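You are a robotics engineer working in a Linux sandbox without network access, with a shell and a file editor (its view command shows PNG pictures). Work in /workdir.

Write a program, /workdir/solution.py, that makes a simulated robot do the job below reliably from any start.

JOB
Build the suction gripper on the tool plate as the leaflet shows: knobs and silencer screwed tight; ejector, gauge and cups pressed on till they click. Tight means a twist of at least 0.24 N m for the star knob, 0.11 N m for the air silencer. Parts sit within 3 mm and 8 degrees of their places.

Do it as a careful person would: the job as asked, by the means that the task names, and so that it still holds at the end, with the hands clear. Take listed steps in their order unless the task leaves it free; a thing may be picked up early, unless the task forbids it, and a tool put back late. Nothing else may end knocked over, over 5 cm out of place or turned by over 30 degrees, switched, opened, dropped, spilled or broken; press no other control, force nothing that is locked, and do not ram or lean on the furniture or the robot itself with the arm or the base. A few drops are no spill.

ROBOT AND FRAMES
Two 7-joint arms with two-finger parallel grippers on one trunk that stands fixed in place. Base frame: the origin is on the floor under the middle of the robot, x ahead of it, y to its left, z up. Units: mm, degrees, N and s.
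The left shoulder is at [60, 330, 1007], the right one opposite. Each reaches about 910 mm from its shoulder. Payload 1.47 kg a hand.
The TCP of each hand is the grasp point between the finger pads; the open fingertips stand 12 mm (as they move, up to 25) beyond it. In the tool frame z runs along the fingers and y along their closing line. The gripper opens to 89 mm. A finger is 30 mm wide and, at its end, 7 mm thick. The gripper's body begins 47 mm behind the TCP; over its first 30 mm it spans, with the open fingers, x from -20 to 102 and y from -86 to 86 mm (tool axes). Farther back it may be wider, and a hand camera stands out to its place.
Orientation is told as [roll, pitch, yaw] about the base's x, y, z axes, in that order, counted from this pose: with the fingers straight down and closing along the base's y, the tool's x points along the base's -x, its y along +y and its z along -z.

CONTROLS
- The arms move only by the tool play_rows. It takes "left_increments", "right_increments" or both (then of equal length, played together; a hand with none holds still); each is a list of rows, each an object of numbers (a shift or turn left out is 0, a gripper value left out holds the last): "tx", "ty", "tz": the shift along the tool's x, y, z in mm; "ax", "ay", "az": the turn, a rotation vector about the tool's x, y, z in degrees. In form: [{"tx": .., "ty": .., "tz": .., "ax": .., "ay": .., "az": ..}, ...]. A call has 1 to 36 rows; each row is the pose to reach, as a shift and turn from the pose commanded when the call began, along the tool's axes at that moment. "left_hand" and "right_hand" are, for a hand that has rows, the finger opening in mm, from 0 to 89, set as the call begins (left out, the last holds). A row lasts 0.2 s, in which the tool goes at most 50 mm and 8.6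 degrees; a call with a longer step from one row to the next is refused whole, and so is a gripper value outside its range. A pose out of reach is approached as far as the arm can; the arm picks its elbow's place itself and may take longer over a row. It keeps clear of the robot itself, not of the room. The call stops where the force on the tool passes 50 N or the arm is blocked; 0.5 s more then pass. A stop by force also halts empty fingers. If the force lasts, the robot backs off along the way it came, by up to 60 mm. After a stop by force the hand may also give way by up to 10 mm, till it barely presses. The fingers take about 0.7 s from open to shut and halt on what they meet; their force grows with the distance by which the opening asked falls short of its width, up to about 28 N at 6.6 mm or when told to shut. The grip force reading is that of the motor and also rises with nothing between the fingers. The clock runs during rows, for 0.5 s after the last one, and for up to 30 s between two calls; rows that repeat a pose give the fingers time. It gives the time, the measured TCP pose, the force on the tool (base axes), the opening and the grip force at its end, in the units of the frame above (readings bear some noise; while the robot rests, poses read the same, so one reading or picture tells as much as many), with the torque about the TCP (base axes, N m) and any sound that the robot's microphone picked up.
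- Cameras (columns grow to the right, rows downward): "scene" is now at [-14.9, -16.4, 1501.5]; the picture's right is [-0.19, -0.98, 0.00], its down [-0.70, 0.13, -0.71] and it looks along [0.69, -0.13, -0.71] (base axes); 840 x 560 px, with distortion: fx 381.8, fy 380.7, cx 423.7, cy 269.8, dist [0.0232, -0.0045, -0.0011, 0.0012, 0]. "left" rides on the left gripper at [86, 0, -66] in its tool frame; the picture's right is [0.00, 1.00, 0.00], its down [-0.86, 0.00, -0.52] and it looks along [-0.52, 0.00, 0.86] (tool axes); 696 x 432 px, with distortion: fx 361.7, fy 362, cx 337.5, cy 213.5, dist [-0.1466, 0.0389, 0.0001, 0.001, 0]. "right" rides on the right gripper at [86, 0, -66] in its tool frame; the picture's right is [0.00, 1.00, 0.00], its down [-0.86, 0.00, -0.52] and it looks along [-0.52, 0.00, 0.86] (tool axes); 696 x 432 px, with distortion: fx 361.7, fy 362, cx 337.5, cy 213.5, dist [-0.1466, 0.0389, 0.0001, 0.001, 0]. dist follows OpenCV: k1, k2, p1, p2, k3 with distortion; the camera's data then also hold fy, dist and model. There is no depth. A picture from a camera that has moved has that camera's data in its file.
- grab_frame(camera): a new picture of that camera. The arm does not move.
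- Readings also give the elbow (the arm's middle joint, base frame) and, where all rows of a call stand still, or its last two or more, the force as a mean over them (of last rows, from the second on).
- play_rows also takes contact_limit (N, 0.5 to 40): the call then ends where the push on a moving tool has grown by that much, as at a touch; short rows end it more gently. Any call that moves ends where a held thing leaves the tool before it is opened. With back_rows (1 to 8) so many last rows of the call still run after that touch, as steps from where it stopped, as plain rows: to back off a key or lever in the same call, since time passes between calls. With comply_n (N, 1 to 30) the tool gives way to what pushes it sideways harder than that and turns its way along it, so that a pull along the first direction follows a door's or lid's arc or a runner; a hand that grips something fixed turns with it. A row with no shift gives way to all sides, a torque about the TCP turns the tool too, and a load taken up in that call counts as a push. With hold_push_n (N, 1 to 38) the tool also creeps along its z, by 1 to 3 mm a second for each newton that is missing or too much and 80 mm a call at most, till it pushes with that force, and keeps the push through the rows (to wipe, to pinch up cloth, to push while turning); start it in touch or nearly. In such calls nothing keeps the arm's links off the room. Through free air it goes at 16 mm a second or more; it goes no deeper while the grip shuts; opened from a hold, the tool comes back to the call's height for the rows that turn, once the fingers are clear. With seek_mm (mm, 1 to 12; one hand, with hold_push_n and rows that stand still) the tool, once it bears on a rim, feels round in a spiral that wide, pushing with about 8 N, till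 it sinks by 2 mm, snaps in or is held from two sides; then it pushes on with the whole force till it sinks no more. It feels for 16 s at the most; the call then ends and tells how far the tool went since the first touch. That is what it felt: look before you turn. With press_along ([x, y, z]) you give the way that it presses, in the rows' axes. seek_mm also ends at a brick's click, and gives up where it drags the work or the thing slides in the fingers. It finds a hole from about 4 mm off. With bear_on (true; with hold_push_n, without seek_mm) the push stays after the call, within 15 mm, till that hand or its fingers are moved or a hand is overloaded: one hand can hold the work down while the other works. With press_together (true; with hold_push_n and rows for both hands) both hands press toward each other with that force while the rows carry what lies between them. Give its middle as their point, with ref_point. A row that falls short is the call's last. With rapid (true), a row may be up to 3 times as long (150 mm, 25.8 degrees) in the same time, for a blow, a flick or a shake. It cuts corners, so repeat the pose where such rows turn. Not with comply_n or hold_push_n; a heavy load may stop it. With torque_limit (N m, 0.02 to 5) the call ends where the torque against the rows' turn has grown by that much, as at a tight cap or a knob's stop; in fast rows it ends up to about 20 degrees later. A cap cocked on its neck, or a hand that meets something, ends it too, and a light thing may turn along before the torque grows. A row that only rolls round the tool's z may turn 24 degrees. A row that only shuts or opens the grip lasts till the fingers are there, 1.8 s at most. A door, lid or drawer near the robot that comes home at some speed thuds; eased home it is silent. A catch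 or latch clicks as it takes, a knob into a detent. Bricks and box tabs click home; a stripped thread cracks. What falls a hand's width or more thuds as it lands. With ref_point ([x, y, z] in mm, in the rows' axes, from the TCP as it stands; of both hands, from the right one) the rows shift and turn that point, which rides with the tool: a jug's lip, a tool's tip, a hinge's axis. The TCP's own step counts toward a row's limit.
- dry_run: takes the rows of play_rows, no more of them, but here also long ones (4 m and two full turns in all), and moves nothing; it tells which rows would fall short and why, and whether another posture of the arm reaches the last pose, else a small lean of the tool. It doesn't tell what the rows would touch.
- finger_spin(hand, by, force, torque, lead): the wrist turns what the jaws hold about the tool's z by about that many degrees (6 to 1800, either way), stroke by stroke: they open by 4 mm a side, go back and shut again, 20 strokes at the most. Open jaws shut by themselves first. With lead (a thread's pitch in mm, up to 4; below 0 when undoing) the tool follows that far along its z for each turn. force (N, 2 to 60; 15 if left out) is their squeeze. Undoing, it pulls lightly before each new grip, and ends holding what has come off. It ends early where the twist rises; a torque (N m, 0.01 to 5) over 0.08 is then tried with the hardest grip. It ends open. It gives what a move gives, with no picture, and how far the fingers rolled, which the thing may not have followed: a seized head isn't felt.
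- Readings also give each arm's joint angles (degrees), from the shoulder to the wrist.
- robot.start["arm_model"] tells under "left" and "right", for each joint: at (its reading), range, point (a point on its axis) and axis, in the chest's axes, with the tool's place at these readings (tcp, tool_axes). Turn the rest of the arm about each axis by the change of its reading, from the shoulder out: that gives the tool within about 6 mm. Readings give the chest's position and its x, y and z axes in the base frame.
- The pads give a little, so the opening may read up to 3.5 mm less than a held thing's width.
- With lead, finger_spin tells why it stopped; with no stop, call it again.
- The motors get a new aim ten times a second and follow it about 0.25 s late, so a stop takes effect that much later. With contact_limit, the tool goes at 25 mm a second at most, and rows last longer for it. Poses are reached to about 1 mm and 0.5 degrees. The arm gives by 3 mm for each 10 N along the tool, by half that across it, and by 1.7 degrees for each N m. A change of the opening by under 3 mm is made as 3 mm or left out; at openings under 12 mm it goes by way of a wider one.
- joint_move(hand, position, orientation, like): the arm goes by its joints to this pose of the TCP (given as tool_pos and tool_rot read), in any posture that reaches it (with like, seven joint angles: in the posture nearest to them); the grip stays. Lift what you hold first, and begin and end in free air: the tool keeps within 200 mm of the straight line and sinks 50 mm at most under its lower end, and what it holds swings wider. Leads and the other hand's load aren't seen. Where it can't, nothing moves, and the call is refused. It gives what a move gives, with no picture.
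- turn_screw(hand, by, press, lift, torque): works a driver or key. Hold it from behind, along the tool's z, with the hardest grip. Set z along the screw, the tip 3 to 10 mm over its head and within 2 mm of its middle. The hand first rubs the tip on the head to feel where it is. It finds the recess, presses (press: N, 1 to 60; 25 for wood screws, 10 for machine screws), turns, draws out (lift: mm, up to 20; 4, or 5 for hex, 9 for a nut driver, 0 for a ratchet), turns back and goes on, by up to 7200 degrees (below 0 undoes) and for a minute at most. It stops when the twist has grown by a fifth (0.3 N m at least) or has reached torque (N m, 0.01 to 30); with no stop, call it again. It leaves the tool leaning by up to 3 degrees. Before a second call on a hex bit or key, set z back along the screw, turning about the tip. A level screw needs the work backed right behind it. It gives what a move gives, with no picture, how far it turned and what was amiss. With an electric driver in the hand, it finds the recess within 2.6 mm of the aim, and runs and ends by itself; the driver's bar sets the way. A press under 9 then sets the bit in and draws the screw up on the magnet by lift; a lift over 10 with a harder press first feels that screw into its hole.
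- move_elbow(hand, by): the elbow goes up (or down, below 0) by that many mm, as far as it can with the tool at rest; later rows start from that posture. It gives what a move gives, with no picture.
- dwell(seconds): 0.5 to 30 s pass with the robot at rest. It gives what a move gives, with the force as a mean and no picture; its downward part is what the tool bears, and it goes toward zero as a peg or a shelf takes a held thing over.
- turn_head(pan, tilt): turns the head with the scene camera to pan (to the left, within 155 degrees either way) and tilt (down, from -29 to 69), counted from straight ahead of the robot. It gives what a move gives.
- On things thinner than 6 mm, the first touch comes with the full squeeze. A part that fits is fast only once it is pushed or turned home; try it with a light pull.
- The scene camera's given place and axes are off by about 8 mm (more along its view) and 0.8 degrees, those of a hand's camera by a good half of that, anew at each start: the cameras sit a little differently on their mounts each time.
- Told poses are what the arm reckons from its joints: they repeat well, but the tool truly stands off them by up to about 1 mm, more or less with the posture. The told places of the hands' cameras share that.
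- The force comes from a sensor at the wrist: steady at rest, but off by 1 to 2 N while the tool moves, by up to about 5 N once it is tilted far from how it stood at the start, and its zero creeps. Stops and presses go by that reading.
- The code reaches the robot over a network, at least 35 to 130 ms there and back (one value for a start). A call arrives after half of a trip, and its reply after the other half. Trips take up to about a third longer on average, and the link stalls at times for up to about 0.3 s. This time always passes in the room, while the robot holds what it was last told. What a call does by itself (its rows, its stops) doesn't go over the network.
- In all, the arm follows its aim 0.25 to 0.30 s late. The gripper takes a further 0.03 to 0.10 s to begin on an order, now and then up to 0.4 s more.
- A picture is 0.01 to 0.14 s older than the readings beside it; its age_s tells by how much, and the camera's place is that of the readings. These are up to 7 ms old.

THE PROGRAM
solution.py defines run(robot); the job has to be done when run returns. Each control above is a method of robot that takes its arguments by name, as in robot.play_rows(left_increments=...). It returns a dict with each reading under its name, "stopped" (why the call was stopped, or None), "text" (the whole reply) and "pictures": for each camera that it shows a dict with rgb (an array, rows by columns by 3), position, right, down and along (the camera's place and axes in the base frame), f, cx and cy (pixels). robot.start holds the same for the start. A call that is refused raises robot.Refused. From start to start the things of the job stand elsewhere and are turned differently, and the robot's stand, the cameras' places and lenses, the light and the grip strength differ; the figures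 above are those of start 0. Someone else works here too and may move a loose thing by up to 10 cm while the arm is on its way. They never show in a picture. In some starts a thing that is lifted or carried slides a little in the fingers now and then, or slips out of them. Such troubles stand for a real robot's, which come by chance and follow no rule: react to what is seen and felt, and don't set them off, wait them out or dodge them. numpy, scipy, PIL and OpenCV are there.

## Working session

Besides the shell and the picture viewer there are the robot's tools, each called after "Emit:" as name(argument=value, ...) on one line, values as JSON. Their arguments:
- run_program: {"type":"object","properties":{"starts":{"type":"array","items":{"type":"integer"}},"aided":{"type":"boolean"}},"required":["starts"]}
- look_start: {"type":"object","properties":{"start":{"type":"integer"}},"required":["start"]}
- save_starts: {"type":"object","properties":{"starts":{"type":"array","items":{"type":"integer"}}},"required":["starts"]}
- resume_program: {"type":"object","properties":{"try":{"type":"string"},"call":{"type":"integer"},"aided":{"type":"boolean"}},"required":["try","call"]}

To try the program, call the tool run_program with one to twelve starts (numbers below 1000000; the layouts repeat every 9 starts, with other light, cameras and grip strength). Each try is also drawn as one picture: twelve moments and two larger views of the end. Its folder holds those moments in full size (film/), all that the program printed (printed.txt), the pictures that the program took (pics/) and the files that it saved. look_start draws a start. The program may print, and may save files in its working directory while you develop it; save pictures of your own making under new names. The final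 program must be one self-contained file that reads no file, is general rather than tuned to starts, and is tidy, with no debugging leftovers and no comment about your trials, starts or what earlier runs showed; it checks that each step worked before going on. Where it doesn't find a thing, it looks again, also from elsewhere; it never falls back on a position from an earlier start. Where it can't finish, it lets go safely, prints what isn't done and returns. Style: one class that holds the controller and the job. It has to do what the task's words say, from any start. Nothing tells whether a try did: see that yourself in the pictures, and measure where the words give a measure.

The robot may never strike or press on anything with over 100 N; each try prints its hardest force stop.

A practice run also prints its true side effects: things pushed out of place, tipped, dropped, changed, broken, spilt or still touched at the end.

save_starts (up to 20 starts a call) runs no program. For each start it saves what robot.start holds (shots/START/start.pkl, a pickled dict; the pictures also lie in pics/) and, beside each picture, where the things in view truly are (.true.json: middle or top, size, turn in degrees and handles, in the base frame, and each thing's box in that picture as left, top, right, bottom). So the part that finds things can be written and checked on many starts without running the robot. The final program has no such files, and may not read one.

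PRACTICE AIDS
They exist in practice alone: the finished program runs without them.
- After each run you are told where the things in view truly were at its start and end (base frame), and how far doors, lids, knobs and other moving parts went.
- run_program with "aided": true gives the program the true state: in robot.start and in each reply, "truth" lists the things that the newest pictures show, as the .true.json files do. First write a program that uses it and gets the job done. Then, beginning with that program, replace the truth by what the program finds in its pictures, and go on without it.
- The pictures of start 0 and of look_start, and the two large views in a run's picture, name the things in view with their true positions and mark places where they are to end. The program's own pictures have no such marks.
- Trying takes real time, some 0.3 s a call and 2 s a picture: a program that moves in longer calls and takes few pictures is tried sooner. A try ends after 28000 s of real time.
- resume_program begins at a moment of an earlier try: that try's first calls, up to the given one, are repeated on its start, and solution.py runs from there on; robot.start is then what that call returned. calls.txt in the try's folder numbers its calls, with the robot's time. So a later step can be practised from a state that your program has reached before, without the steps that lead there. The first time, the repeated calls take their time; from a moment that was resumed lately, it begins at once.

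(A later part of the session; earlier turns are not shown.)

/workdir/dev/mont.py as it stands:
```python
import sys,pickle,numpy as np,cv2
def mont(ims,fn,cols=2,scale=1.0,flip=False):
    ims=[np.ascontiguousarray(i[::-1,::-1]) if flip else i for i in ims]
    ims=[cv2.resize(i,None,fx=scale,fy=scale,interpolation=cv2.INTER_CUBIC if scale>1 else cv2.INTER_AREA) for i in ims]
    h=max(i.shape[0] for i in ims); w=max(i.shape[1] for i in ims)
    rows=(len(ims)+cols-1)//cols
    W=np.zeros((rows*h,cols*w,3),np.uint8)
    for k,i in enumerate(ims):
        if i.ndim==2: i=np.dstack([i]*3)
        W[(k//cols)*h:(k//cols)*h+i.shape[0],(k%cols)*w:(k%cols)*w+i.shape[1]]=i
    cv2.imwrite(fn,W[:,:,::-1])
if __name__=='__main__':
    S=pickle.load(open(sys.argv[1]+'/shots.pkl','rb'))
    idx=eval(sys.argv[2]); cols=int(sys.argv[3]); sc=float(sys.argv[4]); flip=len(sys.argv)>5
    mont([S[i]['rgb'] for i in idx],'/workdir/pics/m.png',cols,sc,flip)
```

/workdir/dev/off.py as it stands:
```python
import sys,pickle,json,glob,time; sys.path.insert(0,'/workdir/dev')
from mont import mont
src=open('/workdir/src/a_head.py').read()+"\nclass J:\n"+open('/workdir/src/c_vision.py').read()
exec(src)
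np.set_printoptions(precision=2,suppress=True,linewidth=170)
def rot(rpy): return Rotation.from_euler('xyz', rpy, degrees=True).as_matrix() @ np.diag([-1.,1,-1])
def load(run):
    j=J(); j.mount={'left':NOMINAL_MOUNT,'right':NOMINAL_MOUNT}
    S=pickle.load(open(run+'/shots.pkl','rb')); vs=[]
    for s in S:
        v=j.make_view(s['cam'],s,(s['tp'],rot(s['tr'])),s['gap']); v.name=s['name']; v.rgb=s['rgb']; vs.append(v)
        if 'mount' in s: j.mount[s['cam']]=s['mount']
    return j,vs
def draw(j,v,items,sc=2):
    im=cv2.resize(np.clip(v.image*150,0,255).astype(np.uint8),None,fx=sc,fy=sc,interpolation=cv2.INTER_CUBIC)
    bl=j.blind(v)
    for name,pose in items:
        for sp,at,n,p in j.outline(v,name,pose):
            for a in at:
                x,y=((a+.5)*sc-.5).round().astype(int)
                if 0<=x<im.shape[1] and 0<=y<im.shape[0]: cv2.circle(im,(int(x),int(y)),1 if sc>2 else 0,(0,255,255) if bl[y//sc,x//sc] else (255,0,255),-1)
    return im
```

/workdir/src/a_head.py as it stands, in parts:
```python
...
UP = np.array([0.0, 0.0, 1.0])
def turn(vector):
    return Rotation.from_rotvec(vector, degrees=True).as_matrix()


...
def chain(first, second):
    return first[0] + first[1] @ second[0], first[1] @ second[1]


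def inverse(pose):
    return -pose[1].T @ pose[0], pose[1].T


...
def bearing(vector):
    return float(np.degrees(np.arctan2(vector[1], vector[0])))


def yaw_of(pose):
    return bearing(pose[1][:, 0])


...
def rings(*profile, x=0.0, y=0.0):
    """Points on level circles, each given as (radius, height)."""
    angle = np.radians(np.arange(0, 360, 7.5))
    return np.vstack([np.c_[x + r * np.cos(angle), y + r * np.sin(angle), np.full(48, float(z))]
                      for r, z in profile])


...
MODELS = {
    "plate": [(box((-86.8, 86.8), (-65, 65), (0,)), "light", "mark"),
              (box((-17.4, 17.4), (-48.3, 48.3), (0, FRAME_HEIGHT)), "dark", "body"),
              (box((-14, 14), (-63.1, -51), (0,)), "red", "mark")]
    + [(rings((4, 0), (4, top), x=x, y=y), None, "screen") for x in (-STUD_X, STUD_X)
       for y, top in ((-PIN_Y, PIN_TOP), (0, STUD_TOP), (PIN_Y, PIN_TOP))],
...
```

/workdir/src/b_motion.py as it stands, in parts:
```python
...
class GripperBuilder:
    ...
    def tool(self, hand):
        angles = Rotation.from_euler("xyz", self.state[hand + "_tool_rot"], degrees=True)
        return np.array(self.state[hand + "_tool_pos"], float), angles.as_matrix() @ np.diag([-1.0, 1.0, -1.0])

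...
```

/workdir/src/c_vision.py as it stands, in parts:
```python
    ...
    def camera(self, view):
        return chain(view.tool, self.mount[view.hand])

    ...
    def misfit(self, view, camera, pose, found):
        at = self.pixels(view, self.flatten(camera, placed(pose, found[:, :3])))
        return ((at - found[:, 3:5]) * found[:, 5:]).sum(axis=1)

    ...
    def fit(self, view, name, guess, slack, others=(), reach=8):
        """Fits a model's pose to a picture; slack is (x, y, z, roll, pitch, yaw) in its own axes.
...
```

View /workdir/pics/m.png

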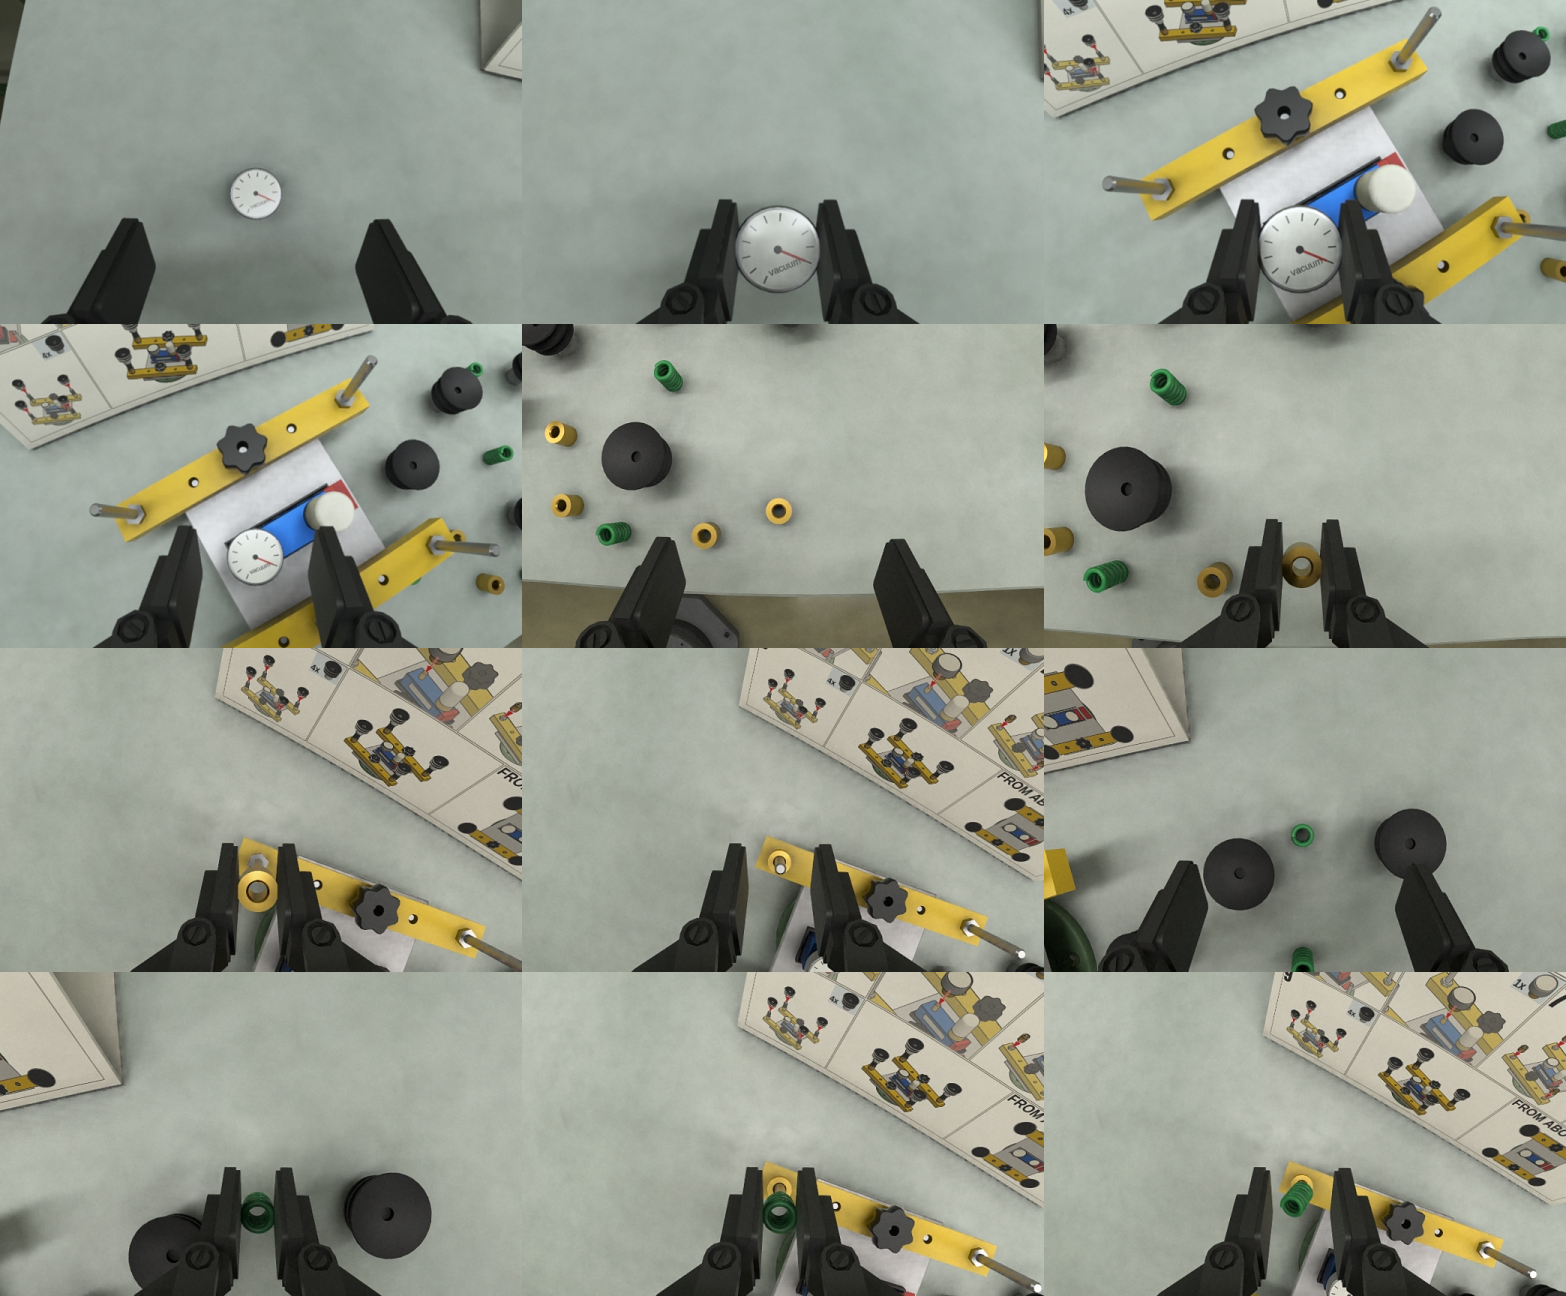

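```bash
cd /workdir && ls shots/0/pics && python3 -c "
import json,glob
for s in range(9):
    seen={}
    for f in glob.glob(f'shots/{s}/pics/*.true.json'):
        d=json.load(open(f))
        T=d if isinstance(d,list) else d.get('things',d)
        for t in T:
            c=t.get('centre'); seen[(t['name'],round(c[0]),round(c[1]))]=round(t.get('yaw',0))
    print(s,'; '.join('%s %d,%d'%(k[0].split()[-1][:4],k[1],k[2])+(' y%d'%v if 'arm' in k[0] else '') for k,v in sorted(seen.items())))
"
```

```text
000_left.json
000_left.png
000_left.true.json
000_right.json
000_right.png
000_right.true.json
000_scene.json
000_scene.png
000_scene.true.json
0 spri 529,-226; spri 611,-103; spri 656,-265; spri 749,-297; arm 673,124 y30; arm 750,245 y-3; bush 530,-301; bush 550,-356; bush 550,-179; bush 611,-167; knob 532,306; knob 544,388; cup 587,-254; cup 700,-155; cup 719,-365; cup 739,-249
1 spri 582,-286; spri 629,-289; spri 638,-204; spri 649,-334; arm 674,128 y-29; arm 791,247 y-3; bush 525,-154; bush 555,-216; bush 638,-148; bush 673,-405; knob 568,319; knob 578,243; cup 717,-162; cup 734,-355; cup 735,-250; cup 800,-220
2 spri 522,-304; spri 623,-261; spri 693,-228; spri 753,-376; arm 666,237 y2; arm 671,156 y14; bush 527,-222; bush 571,-281; bush 578,-388; bush 694,-169; knob 542,355; knob 626,320; cup 591,-127; cup 730,-290; cup 780,-210; cup 824,-325
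3 spri 519,-382; spri 532,-236; spri 564,-301; spri 676,-184; arm 702,125 y12; arm 736,249 y9; bush 513,-282; bush 535,-188; bush 588,-189; bush 678,-453; knob 544,235; knob 564,421; cup 704,-334; cup 735,-236; cup 738,-155; cup 787,-345
4 spri 555,-143; spri 599,-352; spri 621,-211; spri 648,-318; arm 732,144 y-4; arm 828,246 y5; bush 512,-328; bush 593,-146; bush 597,-285; bush 625,-95; knob 521,332; knob 594,269; cup 697,-255; cup 698,-154; cup 740,-358; cup 786,-200
5 spri 563,-114; spri 629,-267; spri 631,-429; spri 743,-263; arm 674,141 y17; arm 681,245 y-4; bush 530,-284; bush 571,-378; bush 573,-273; bush 585,-191; knob 544,335; knob 576,396; cup 690,-347; cup 712,-161; cup 765,-359; cup 817,-121
6 spri 531,-65; spri 549,-166; spri 555,-278; spri 702,-203; arm 638,132 y-10; arm 731,219 y1; bush 539,-372; bush 584,-204; bush 599,-76; bush 653,-142; knob 533,296; knob 716,285; cup 701,-258; cup 715,-147; cup 743,-343; cup 804,-239
7 spri 568,-310; spri 575,-205; spri 602,-255; spri 725,-136; arm 696,241 y2; arm 719,122 y18; bush 525,-281; bush 561,-352; bush 570,-157; bush 638,-168; knob 584,390; knob 598,329; cup 687,-273; cup 701,-368; cup 705,-203; cup 773,-221
8 spri 522,-223; spri 564,-337; spri 643,-145; spri 648,-326; arm 686,136 y16; arm 701,243 y2; bush 520,-269; bush 543,-136; bush 558,-273; bush 686,-364; knob 525,259; knob 580,396; cup 584,-196; cup 690,-251; cup 744,-144; cup 785,-309
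```

```bash
cd /workdir && python3 - <<'E'
import sys,pickle; sys.path.insert(0,'dev')
from mont import mont
import numpy as np
S=pickle.load(open('runs/017_start0/shots.pkl','rb'))
print(len(S))
g=lambda im:(255*(im/255.)**0.6).astype(np.uint8)
mont([g(S[i]['rgb'][190:432,200:490]) for i in (12,13,14,15,5,6,9,10)],'pics/m.png',4,1.4)
import pickle
st=pickle.load(open('shots/0/start.pkl','rb'))
for h in ('left','right'):
    m=st['arm_model'][h]
    print(h,[(j['at'],j['range']) for j in (m['joints'] if isinstance(m,dict) and 'joints' in m else m)])
E
df -h /workdir | tail -1; head -30 runs/017_start0/calls.txt | cut -c1-150; tail -3 runs/017_start0/calls.txt | cut -c1-200
```

```text
16
/dev/vda        252G  1.9G   80G   3% /
1 6.0 s play_rows
2 8.6 s play_rows
3 8.7 s grab_frame
4 10.5 s play_rows
5 10.6 s grab_frame
6 14.1 s play_rows
7 14.1 s grab_frame
8 17.0 s play_rows
9 17.0 s grab_frame
10 19.1 s play_rows
11 19.2 s grab_frame
12 22.5 s play_rows
13 25.1 s play_rows
14 25.2 s grab_frame
15 27.2 s play_rows
16 27.3 s grab_frame
17 30.8 s play_rows
18 30.8 s grab_frame
19 33.7 s play_rows
20 33.8 s grab_frame
21 36.1 s play_rows
22 36.2 s grab_frame
23 39.7 s play_rows
24 44.1 s play_rows
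25 44.1 s grab_frame
26 45.2 s play_rows
27 46.1 s play_rows
28 47.9 s play_rows
29 49.1 s play_rows
30 50.9 s play_rows
481 966.1 s play_rows
482 966.1 s grab_frame
483 966.4 s grab_frameTraceback (most recent call last):
  File "<stdin>", line 12, in <module>
TypeError: string indices must be integers, not 'str'
```

View /workdir/pics/m.png

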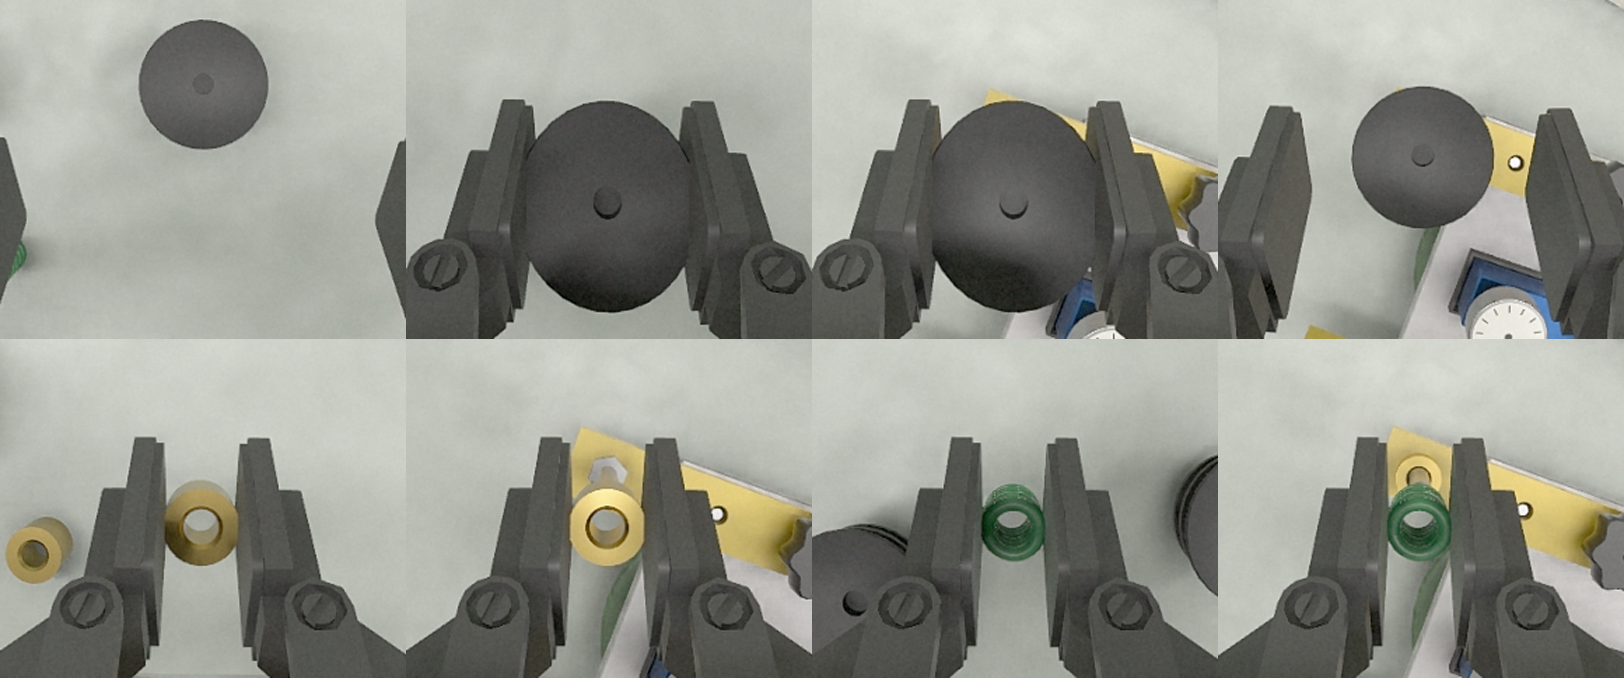

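```bash
cd /workdir && cat > dev/t4.py <<'E'
from off import *
j,vs=load('/workdir/runs/017_start0')
S=pickle.load(open('/workdir/runs/017_start0/shots.pkl','rb'))
for i in (13,14):
    v=vs[i]; g=chain(v.tool,S[i]['held']); g=(g[0],turn((bearing(v.tool[1][:,2])-yaw_of(g))*UP)@g[1])
    for sx in (0.98,1.0,1.02,1.04):
      out=[]
      for sy in (0.78,0.8,0.82,0.84,0.86):
        MODELS['c']=[(rings((24,39.5))*(sx,sy,1),'dark','body')]
        f=j.fit(v,'c',g,(3,1,0,0,0,0)); e=j.misfit(v,j.camera(v),f.pose,f.found)
        out.append('%.2f/%.2f'%(f.support,np.median(abs(e))))
      print(i,sx,out,chain(inverse(g),f.pose)[0],f.seen)
st=pickle.load(open('/workdir/shots/0/start.pkl','rb'))
m=st['arm_model']['left']; print(m.keys()); print(m['at'] if 'at' in m else '', m.get('range'))
print(str(m)[:900])
E
cd dev && python3 t4.py
```

```text
13 0.98 ['0.46/0.19', '0.46/0.24', '0.52/0.42', '0.60/0.24', '0.66/0.38'] [-0.2  -0.79  0.  ] 85
13 1.0 ['0.56/0.46', '0.65/0.37', '0.77/0.33', '0.92/0.45', '0.94/0.46'] [ 0.18 -0.53  0.  ] 86
13 1.02 ['0.46/1.09', '0.57/1.06', '0.64/0.98', '0.71/0.43', '0.67/0.23'] [ 0.55 -0.82  0.  ] 85
13 1.04 ['0.31/1.32', '0.38/1.13', '0.41/1.06', '0.59/0.41', '0.47/0.12'] [-0.76 -0.03  0.  ] 86
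14 0.98 ['0.46/0.23', '0.45/0.30', '0.51/0.43', '0.59/0.27', '0.64/0.42'] [ 0.56 -0.11  0.  ] 84
14 1.0 ['0.56/0.42', '0.65/0.34', '0.78/0.29', '0.84/0.40', '0.86/0.50'] [ 0.22 -0.51  0.  ] 85
14 1.02 ['0.46/1.11', '0.54/1.00', '0.57/0.93', '0.60/0.52', '0.60/0.24'] [ 0.56 -0.9   0.  ] 85
14 1.04 ['0.30/1.25', '0.34/1.18', '0.43/0.65', '0.51/0.29', '0.50/0.13'] [-0.72 -0.06  0.  ] 86
dict_keys(['at', 'range', 'point', 'axis', 'slides', 'tcp', 'tool_axes'])
[39.42, -14.21, -14.06, 122.56, -3.61, 71.31, -153.07] [[-175.0, 175.0], [-116.0, 118.0], [-175.0, 175.0], [-3.0, 181.0], [-175.0, 175.0], [-95.0, 178.0], [-175.0, 175.0]]
{'at': [39.42, -14.21, -14.06, 122.56, -3.61, 71.31, -153.07], 'range': [[-175.0, 175.0], [-116.0, 118.0], [-175.0, 175.0], [-3.0, 181.0], [-175.0, 175.0], [-95.0, 178.0], [-175.0, 175.0]], 'point': [[60.0, 330.0, 0.0], [60.0, 330.0, 0.0], [4.5, 375.7, 284.0], [50.7, 354.2, 296.5], [364.2, 200.3, 259.8], [364.2, 200.3, 259.8], [431.9, 165.9, 162.8]], 'axis': [[0.0, 0.0, -1.0], [0.635, 0.7725, 0.0], [0.1896, -0.1558, -0.9694], [0.4342, 0.8989, -0.0596], [-0.8443, 0.4291, 0.321], [0.4531, 0.8915, 0.0], [0.0005, -0.0003, 1.0]], 'slides': [False, False, False, False, False, False, False], 'tcp': [431.8, 165.9, 13.0], 'tool_axes': [[-1.0, 0.0002, 0.0005], [0.0002, 1.0, 0.0003], [-0.0005, 0.0003, -1.0]]}
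```

```bash
cd /workdir && for r in 012 013 014 015 016; do echo "=== $r"; sed -n '/^def run/,$p' runs/${r}_start0/solution.py | head -0; grep -E "turned|more|step|slip|touch|push" runs/${r}_start0/printed.txt | sed -E 's/ at \[[^]]*\] dev \[[^]]*\]//' | cut -c1-170 | tail -32; done
```

```text
=== 012
[]more -0.1 [ 0.    0.06  0.14  0.15  0.12 -0.08] mean 0.06 F [ 4.4 -1.9 -0.3] 35.3 [([780.0, -20.0, 812.0], 36.0, 0, {})] []
[]more -6.0 [ 0.35  0.06  0.21  0.1  -0.1  -0.13] mean 0.08 F [ 0.3 -0.1 -0.2] 34.6 [([780.0, -20.0, 812.0], 36.0, 0, {})] []
[]more -11.7 [0.13 0.02 0.26 0.14 0.11 0.03] mean 0.12 F [ 2.3 -1.8 -0.1] 34.6 [([780.0, -20.0, 812.0], 33.0, 0, {})] []
[]more -17.7 [0.43 0.29 0.29 0.27 0.2  0.21] mean 0.28 F [ 2.2 -1.7 -0.2] 33.8 [([780.0, -20.0, 812.0], 28.0, 0, {})] []
[]more -23.5 [ 0.63  0.41  0.16 -0.03  0.24 -0.02] mean 0.23 F [-2.4 -0.4  0.5] 34.6 [([780.0, -20.0, 812.0], 24.0, 0, {})] []
[]more -29.3 [ 0.26  0.03  0.19  0.06 -0.06  0.38] mean 0.14 F [ 4.3 -1.7  0. ] 34.9 [([780.0, -20.0, 812.0], 22.0, 0, {})] []
[]more -35.6 [0.13 0.32 0.32 0.04 0.24 0.15] mean 0.20 F [-2.5  3.1  0.2] 35.3 [([780.0, -20.0, 812.0], 21.0, 0, {})] []
[]more -41.2 [ 0.2  -0.01 -0.01 -0.04  0.1   0.35] mean 0.10 F [2.4 1.6 0.2] 35.3 [([780.0, -20.0, 812.0], 21.0, 0, {})] []
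[]more -47.6 [ 0.36  0.06  0.14 -0.13 -0.02  0.19] mean 0.10 F [ 3.6  1.6 -0.2] 34.9 [([780.0, -20.0, 812.0], 21.0, 0, {})] []
[]more -53.4 [-0.13  0.    0.42 -0.11 -0.06 -0.16] mean -0.01 F [-1.8  4.6 -0.1] 34.6 [([780.0, -20.0, 812.0], 21.0, 0, {})] []
[]more -59.1 [ 0.6   0.62  0.14 -0.15  0.13  0.66] mean 0.33 F [4.4 1.6 0.1] 34.9 [([780.0, -20.0, 812.0], 20.0, 0, {})] []
[]more -65.3 [ 0.47  0.33  0.3  -0.03  0.05  0.35] mean 0.25 F [ 4.4  1.8 -0.1] 35.3 [([780.0, -20.0, 812.0], 20.0, 0, {})] []
[]more 0.8 [0.26 0.41 0.14 0.46 0.26 0.16] mean 0.28 F [ 3.3 -0.2 -0.2] 34.6 [([780.0, -20.0, 812.0], 19.0, 0, {})] []
[]more -5.3 [0.22 0.17 0.19 0.22 0.14 0.24] mean 0.20 F [-2.   0.3  0.1] 35.3 [([780.0, -20.0, 812.0], 19.0, 0, {})] []
[]more -11.4 [0.11 0.16 0.13 0.   0.27 0.  ] mean 0.11 F [ 3.1  1.7 -0.4] 35.3 [([780.0, -20.0, 812.0], 19.0, 0, {})] []
[]more -17.5 [ 0.19  0.08  0.16  0.06 -0.06  0.08] mean 0.09 F [-0.1  2.9  0.5] 35.3 [([780.0, -20.0, 812.0], 18.0, 0, {})] []
[]more -23.6 [ 0.14  0.15 -0.05 -0.03  0.    0.08] mean 0.05 F [-3.8  4.8 -0.4] 34.6 [([780.0, -20.0, 812.0], 18.0, 0, {})] []
[]more -28.9 [ 0.48  0.42  0.32  0.27 -0.09  0.07] mean 0.24 F [ 1.   2.7 -0.4] 34.6 [([780.0, -20.0, 812.0], 18.0, 0, {})] []
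[]more -35.2 [0.54 0.47 0.4  0.   0.09 0.05] mean 0.26 F [ 1.1  2.8 -0.3] 35.3 [([780.0, -20.0, 812.0], 18.0, 0, {})] []
[]more -41.5 [-0.01 -0.03 -0.02  0.17  0.17 -0.13] mean 0.03 F [ 1.7  3.4 -0.1] 35.3 [([780.0, -20.0, 812.0], 17.0, 0, {})] []
[]more -47.6 [ 0.5   0.05 -0.06  0.   -0.05 -0.14] mean 0.05 F [ 0.8  3.5 -0.2] 35.3 [([780.0, -20.0, 812.0], 17.0, 0, {})] []
[]more -53.9 [-0.16 -0.3   0.12 -0.04  0.2   0.09] mean -0.01 F [ 2.8  2.8 -0.2] 34.9 [([780.0, -20.0, 812.0], 17.0, 0, {})] []
[]more -59.7 [ 0.42  0.39 -0.03  0.56 -0.19  0.47] mean 0.27 F [ 2.7  3.4 -0.1] 34.6 [([780.0, -20.0, 812.0], 17.0, 0, {})] []
[]more -65.0 [0.04 0.18 0.57 0.34 0.   0.16] mean 0.21 F [ 5.4  2.3 -0.3] 34.9 [([780.0, -20.0, 812.0], 17.0, 0, {})] []
=== 013
touch F [-0.7  0.7 -0.5] T [-0.07 -0.1  -0.01] gap 34.9 27.7 ["stopped in row 6 (left hand): the force on the tool changed by as much as was asked; the commanded pose now
push F [-4.9  2.9  4.3] T [-0.05 -0.03  0.  ] gap 34.9 27.7 []
more -113.3 [0.21 0.18 0.05 0.15 0.24 0.24] mean 0.18 F [-1.   0.4 -0.6] 33.8 [([640.0, -20.0, 812.0], 113.0)] []
more -117.2 [0.36 0.26 0.2  0.15 0.09 0.15] mean 0.20 F [-0.5  1.1  1.4] 34.6 [([640.0, -20.0, 812.0], 110.0)] []
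more -121.0 [0.4  0.29 0.21 0.24 0.21 0.18] mean 0.25 F [ 0.   0.1 -0.2] 34.6 [([640.0, -20.0, 812.0], 107.0)] []
more -125.0 [0.35 0.35 0.28 0.23 0.22 0.19] mean 0.27 F [-0.2  0.8 -0.4] 34.9 [([640.0, -20.0, 812.0], 105.0)] []
more -129.1 [0.37 0.25 0.2  0.15 0.15 0.16] mean 0.21 F [-0.9  3.6 -0.5] 34.9 [([640.0, -20.0, 812.0], 105.0)] []
more -133.5 [0.28 0.11 0.14 0.09 0.09 0.07] mean 0.13 F [-0.6 -0.7  0.2] 35.3 [([640.0, -20.0, 812.0], 104.0)] []
more -137.5 [ 0.17  0.16  0.11  0.04  0.   -0.05] mean 0.07 F [ 0.1  0.5 -0.4] 35.3 [([640.0, -20.0, 812.0], 104.0)] []
more -141.7 [ 0.11 -0.03 -0.01 -0.03 -0.09 -0.11] mean -0.03 F [ 0.5 -0.7 -0.3] 35.3 [([640.0, -20.0, 812.0], 104.0)] []
more -145.8 [ 0.26  0.01 -0.04 -0.08 -0.04 -0.11] mean 0.00 F [-0.2  1.1  0.7] 34.9 [([640.0, -20.0, 812.0], 104.0)] []
more -149.6 [ 0.15  0.09 -0.01 -0.03 -0.06 -0.09] mean 0.01 F [-0.7  0.8 -0.3] 34.6 [([640.0, -20.0, 812.0], 104.0)] []
=== 014
0 0.33 turned 77 0.02 0.08 [] [-143.0]
1 0.33 turned 77 0.0 0.08 [] [140.0]
2 0.33 turned 23 -0.03 -0.37 ['stopped in row 5 (left hand): the torque grew by the amount asked; the'] [118.0]
3 0.33 turned 6 -0.25 0.15 ['stopped in row 3 (left hand): the torque grew by the amount asked; the'] [107.0]
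4 0.33 turned 2 -0.32 -0.5 ['stopped in row 2 (left hand): the torque grew by the amount asked; the'] [109.0]
5 0.45 turned 11 0.18 -0.49 ['stopped in row 4 (left hand): the torque grew by the amount asked; the'] [103.0]
6 0.45 turned 12 -0.23 0.12 ['stopped in row 3 (left hand): the torque grew by the amount asked; the'] [103.0]
=== 015
touch F [-0.2  0.5 -0.2] T [ 0.01 -0.15 -0.07] gap 24.8 27.8 ["stopped in row 5 (left hand): the force on the tool changed by as much as was asked; the commanded pose now
push F [-2.2  1.6  3.6] T [ 0.05 -0.1  -0.07] gap 24.8 28.0 []
0 turned 80 -0.06 -0.05 0.03 [0.1 0.7 1.9] 24.8 [] []
1 turned 80 -0.08 -0.05 0.01 [-0.8  0.9 -0.2] 24.8 [] 
2 turned 80 -0.06 -0.05 0.0 [-1.   0.6 -0.2] 24.8 [] 
3 turned 80 -0.04 -0.04 0.01 [-1.4  0.  -0.2] 24.8 [] 
4 turned 80 -0.03 -0.09 0.02 [-0.3  1.1  0. ] 24.8 [] []
5 turned 80 -0.05 -0.03 0.06 [-0.2 -0.8 -0.1] 24.8 [] 
6 turned 80 -0.07 -0.08 0.04 [-0.9  0.   0.5] 24.8 [] 
7 turned 80 -0.06 -0.07 0.03 [-1.6  0.6 -0.1] 24.8 [] 
8 turned 80 -0.05 -0.09 0.04 [-1.1  0.6  0. ] 24.8 [] []
9 turned 80 -0.05 -0.06 0.04 [-1.   0.4  0.2] 24.8 [] 
10 turned 80 -0.07 -0.04 0.06 [-0.7  1.2  0.3] 24.8 [] 
11 turned 80 -0.05 -0.04 0.02 [-0.6  1.2  0.3] 24.5 [] 
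12 turned 35 -0.05 -0.05 -0.21 [-0.3  1.1  0.5] 24.8 ['stopped in row 7 (left hand): the torque grew by the amount asked; the'] []
=== 016
0 0.15 turned 5 -0.07 -0.04 -0.2 [0.4 0.1 0.2] 24.5 ['stopped in row 3 (left hand): the torque grew by the amount asked; the'] []
1 0.2 turned 9 -0.04 -0.06 -0.18 [2.1 0.2 0.1] 24.8 ['stopped in row 3 (left hand): the torque grew by the amount asked; the'] []
2 0.25 turned 9 -0.02 0.0 -0.18 [0.2 0.6 0.8] 24.8 ['stopped in row 3 (left hand): the torque grew by the amount asked; the'] []
3 0.3 turned 8 -0.06 -0.06 -0.22 [ 1.4  0.1 -0.5] 24.8 ['stopped in row 3 (left hand): the torque grew by the amount asked; the'] []
4 0.4 turned 14 -0.01 0.01 -0.21 [ 0.4  0.7 -0.2] 24.8 ['stopped in row 4 (left hand): the torque grew by the amount asked; the'] []
5 0.6 turned 80 -0.05 -0.01 0.36 [ 1.4 -0.2  0.7] 24.8 [] []
6 1 turned 80 -0.02 -0.05 0.32 [ 2.5  0.4 -0.2] 24.8 [] []
7 1 turned 80 -0.05 -0.07 0.35 [-0.4  0.9 -0.1] 24.8 [] []
```

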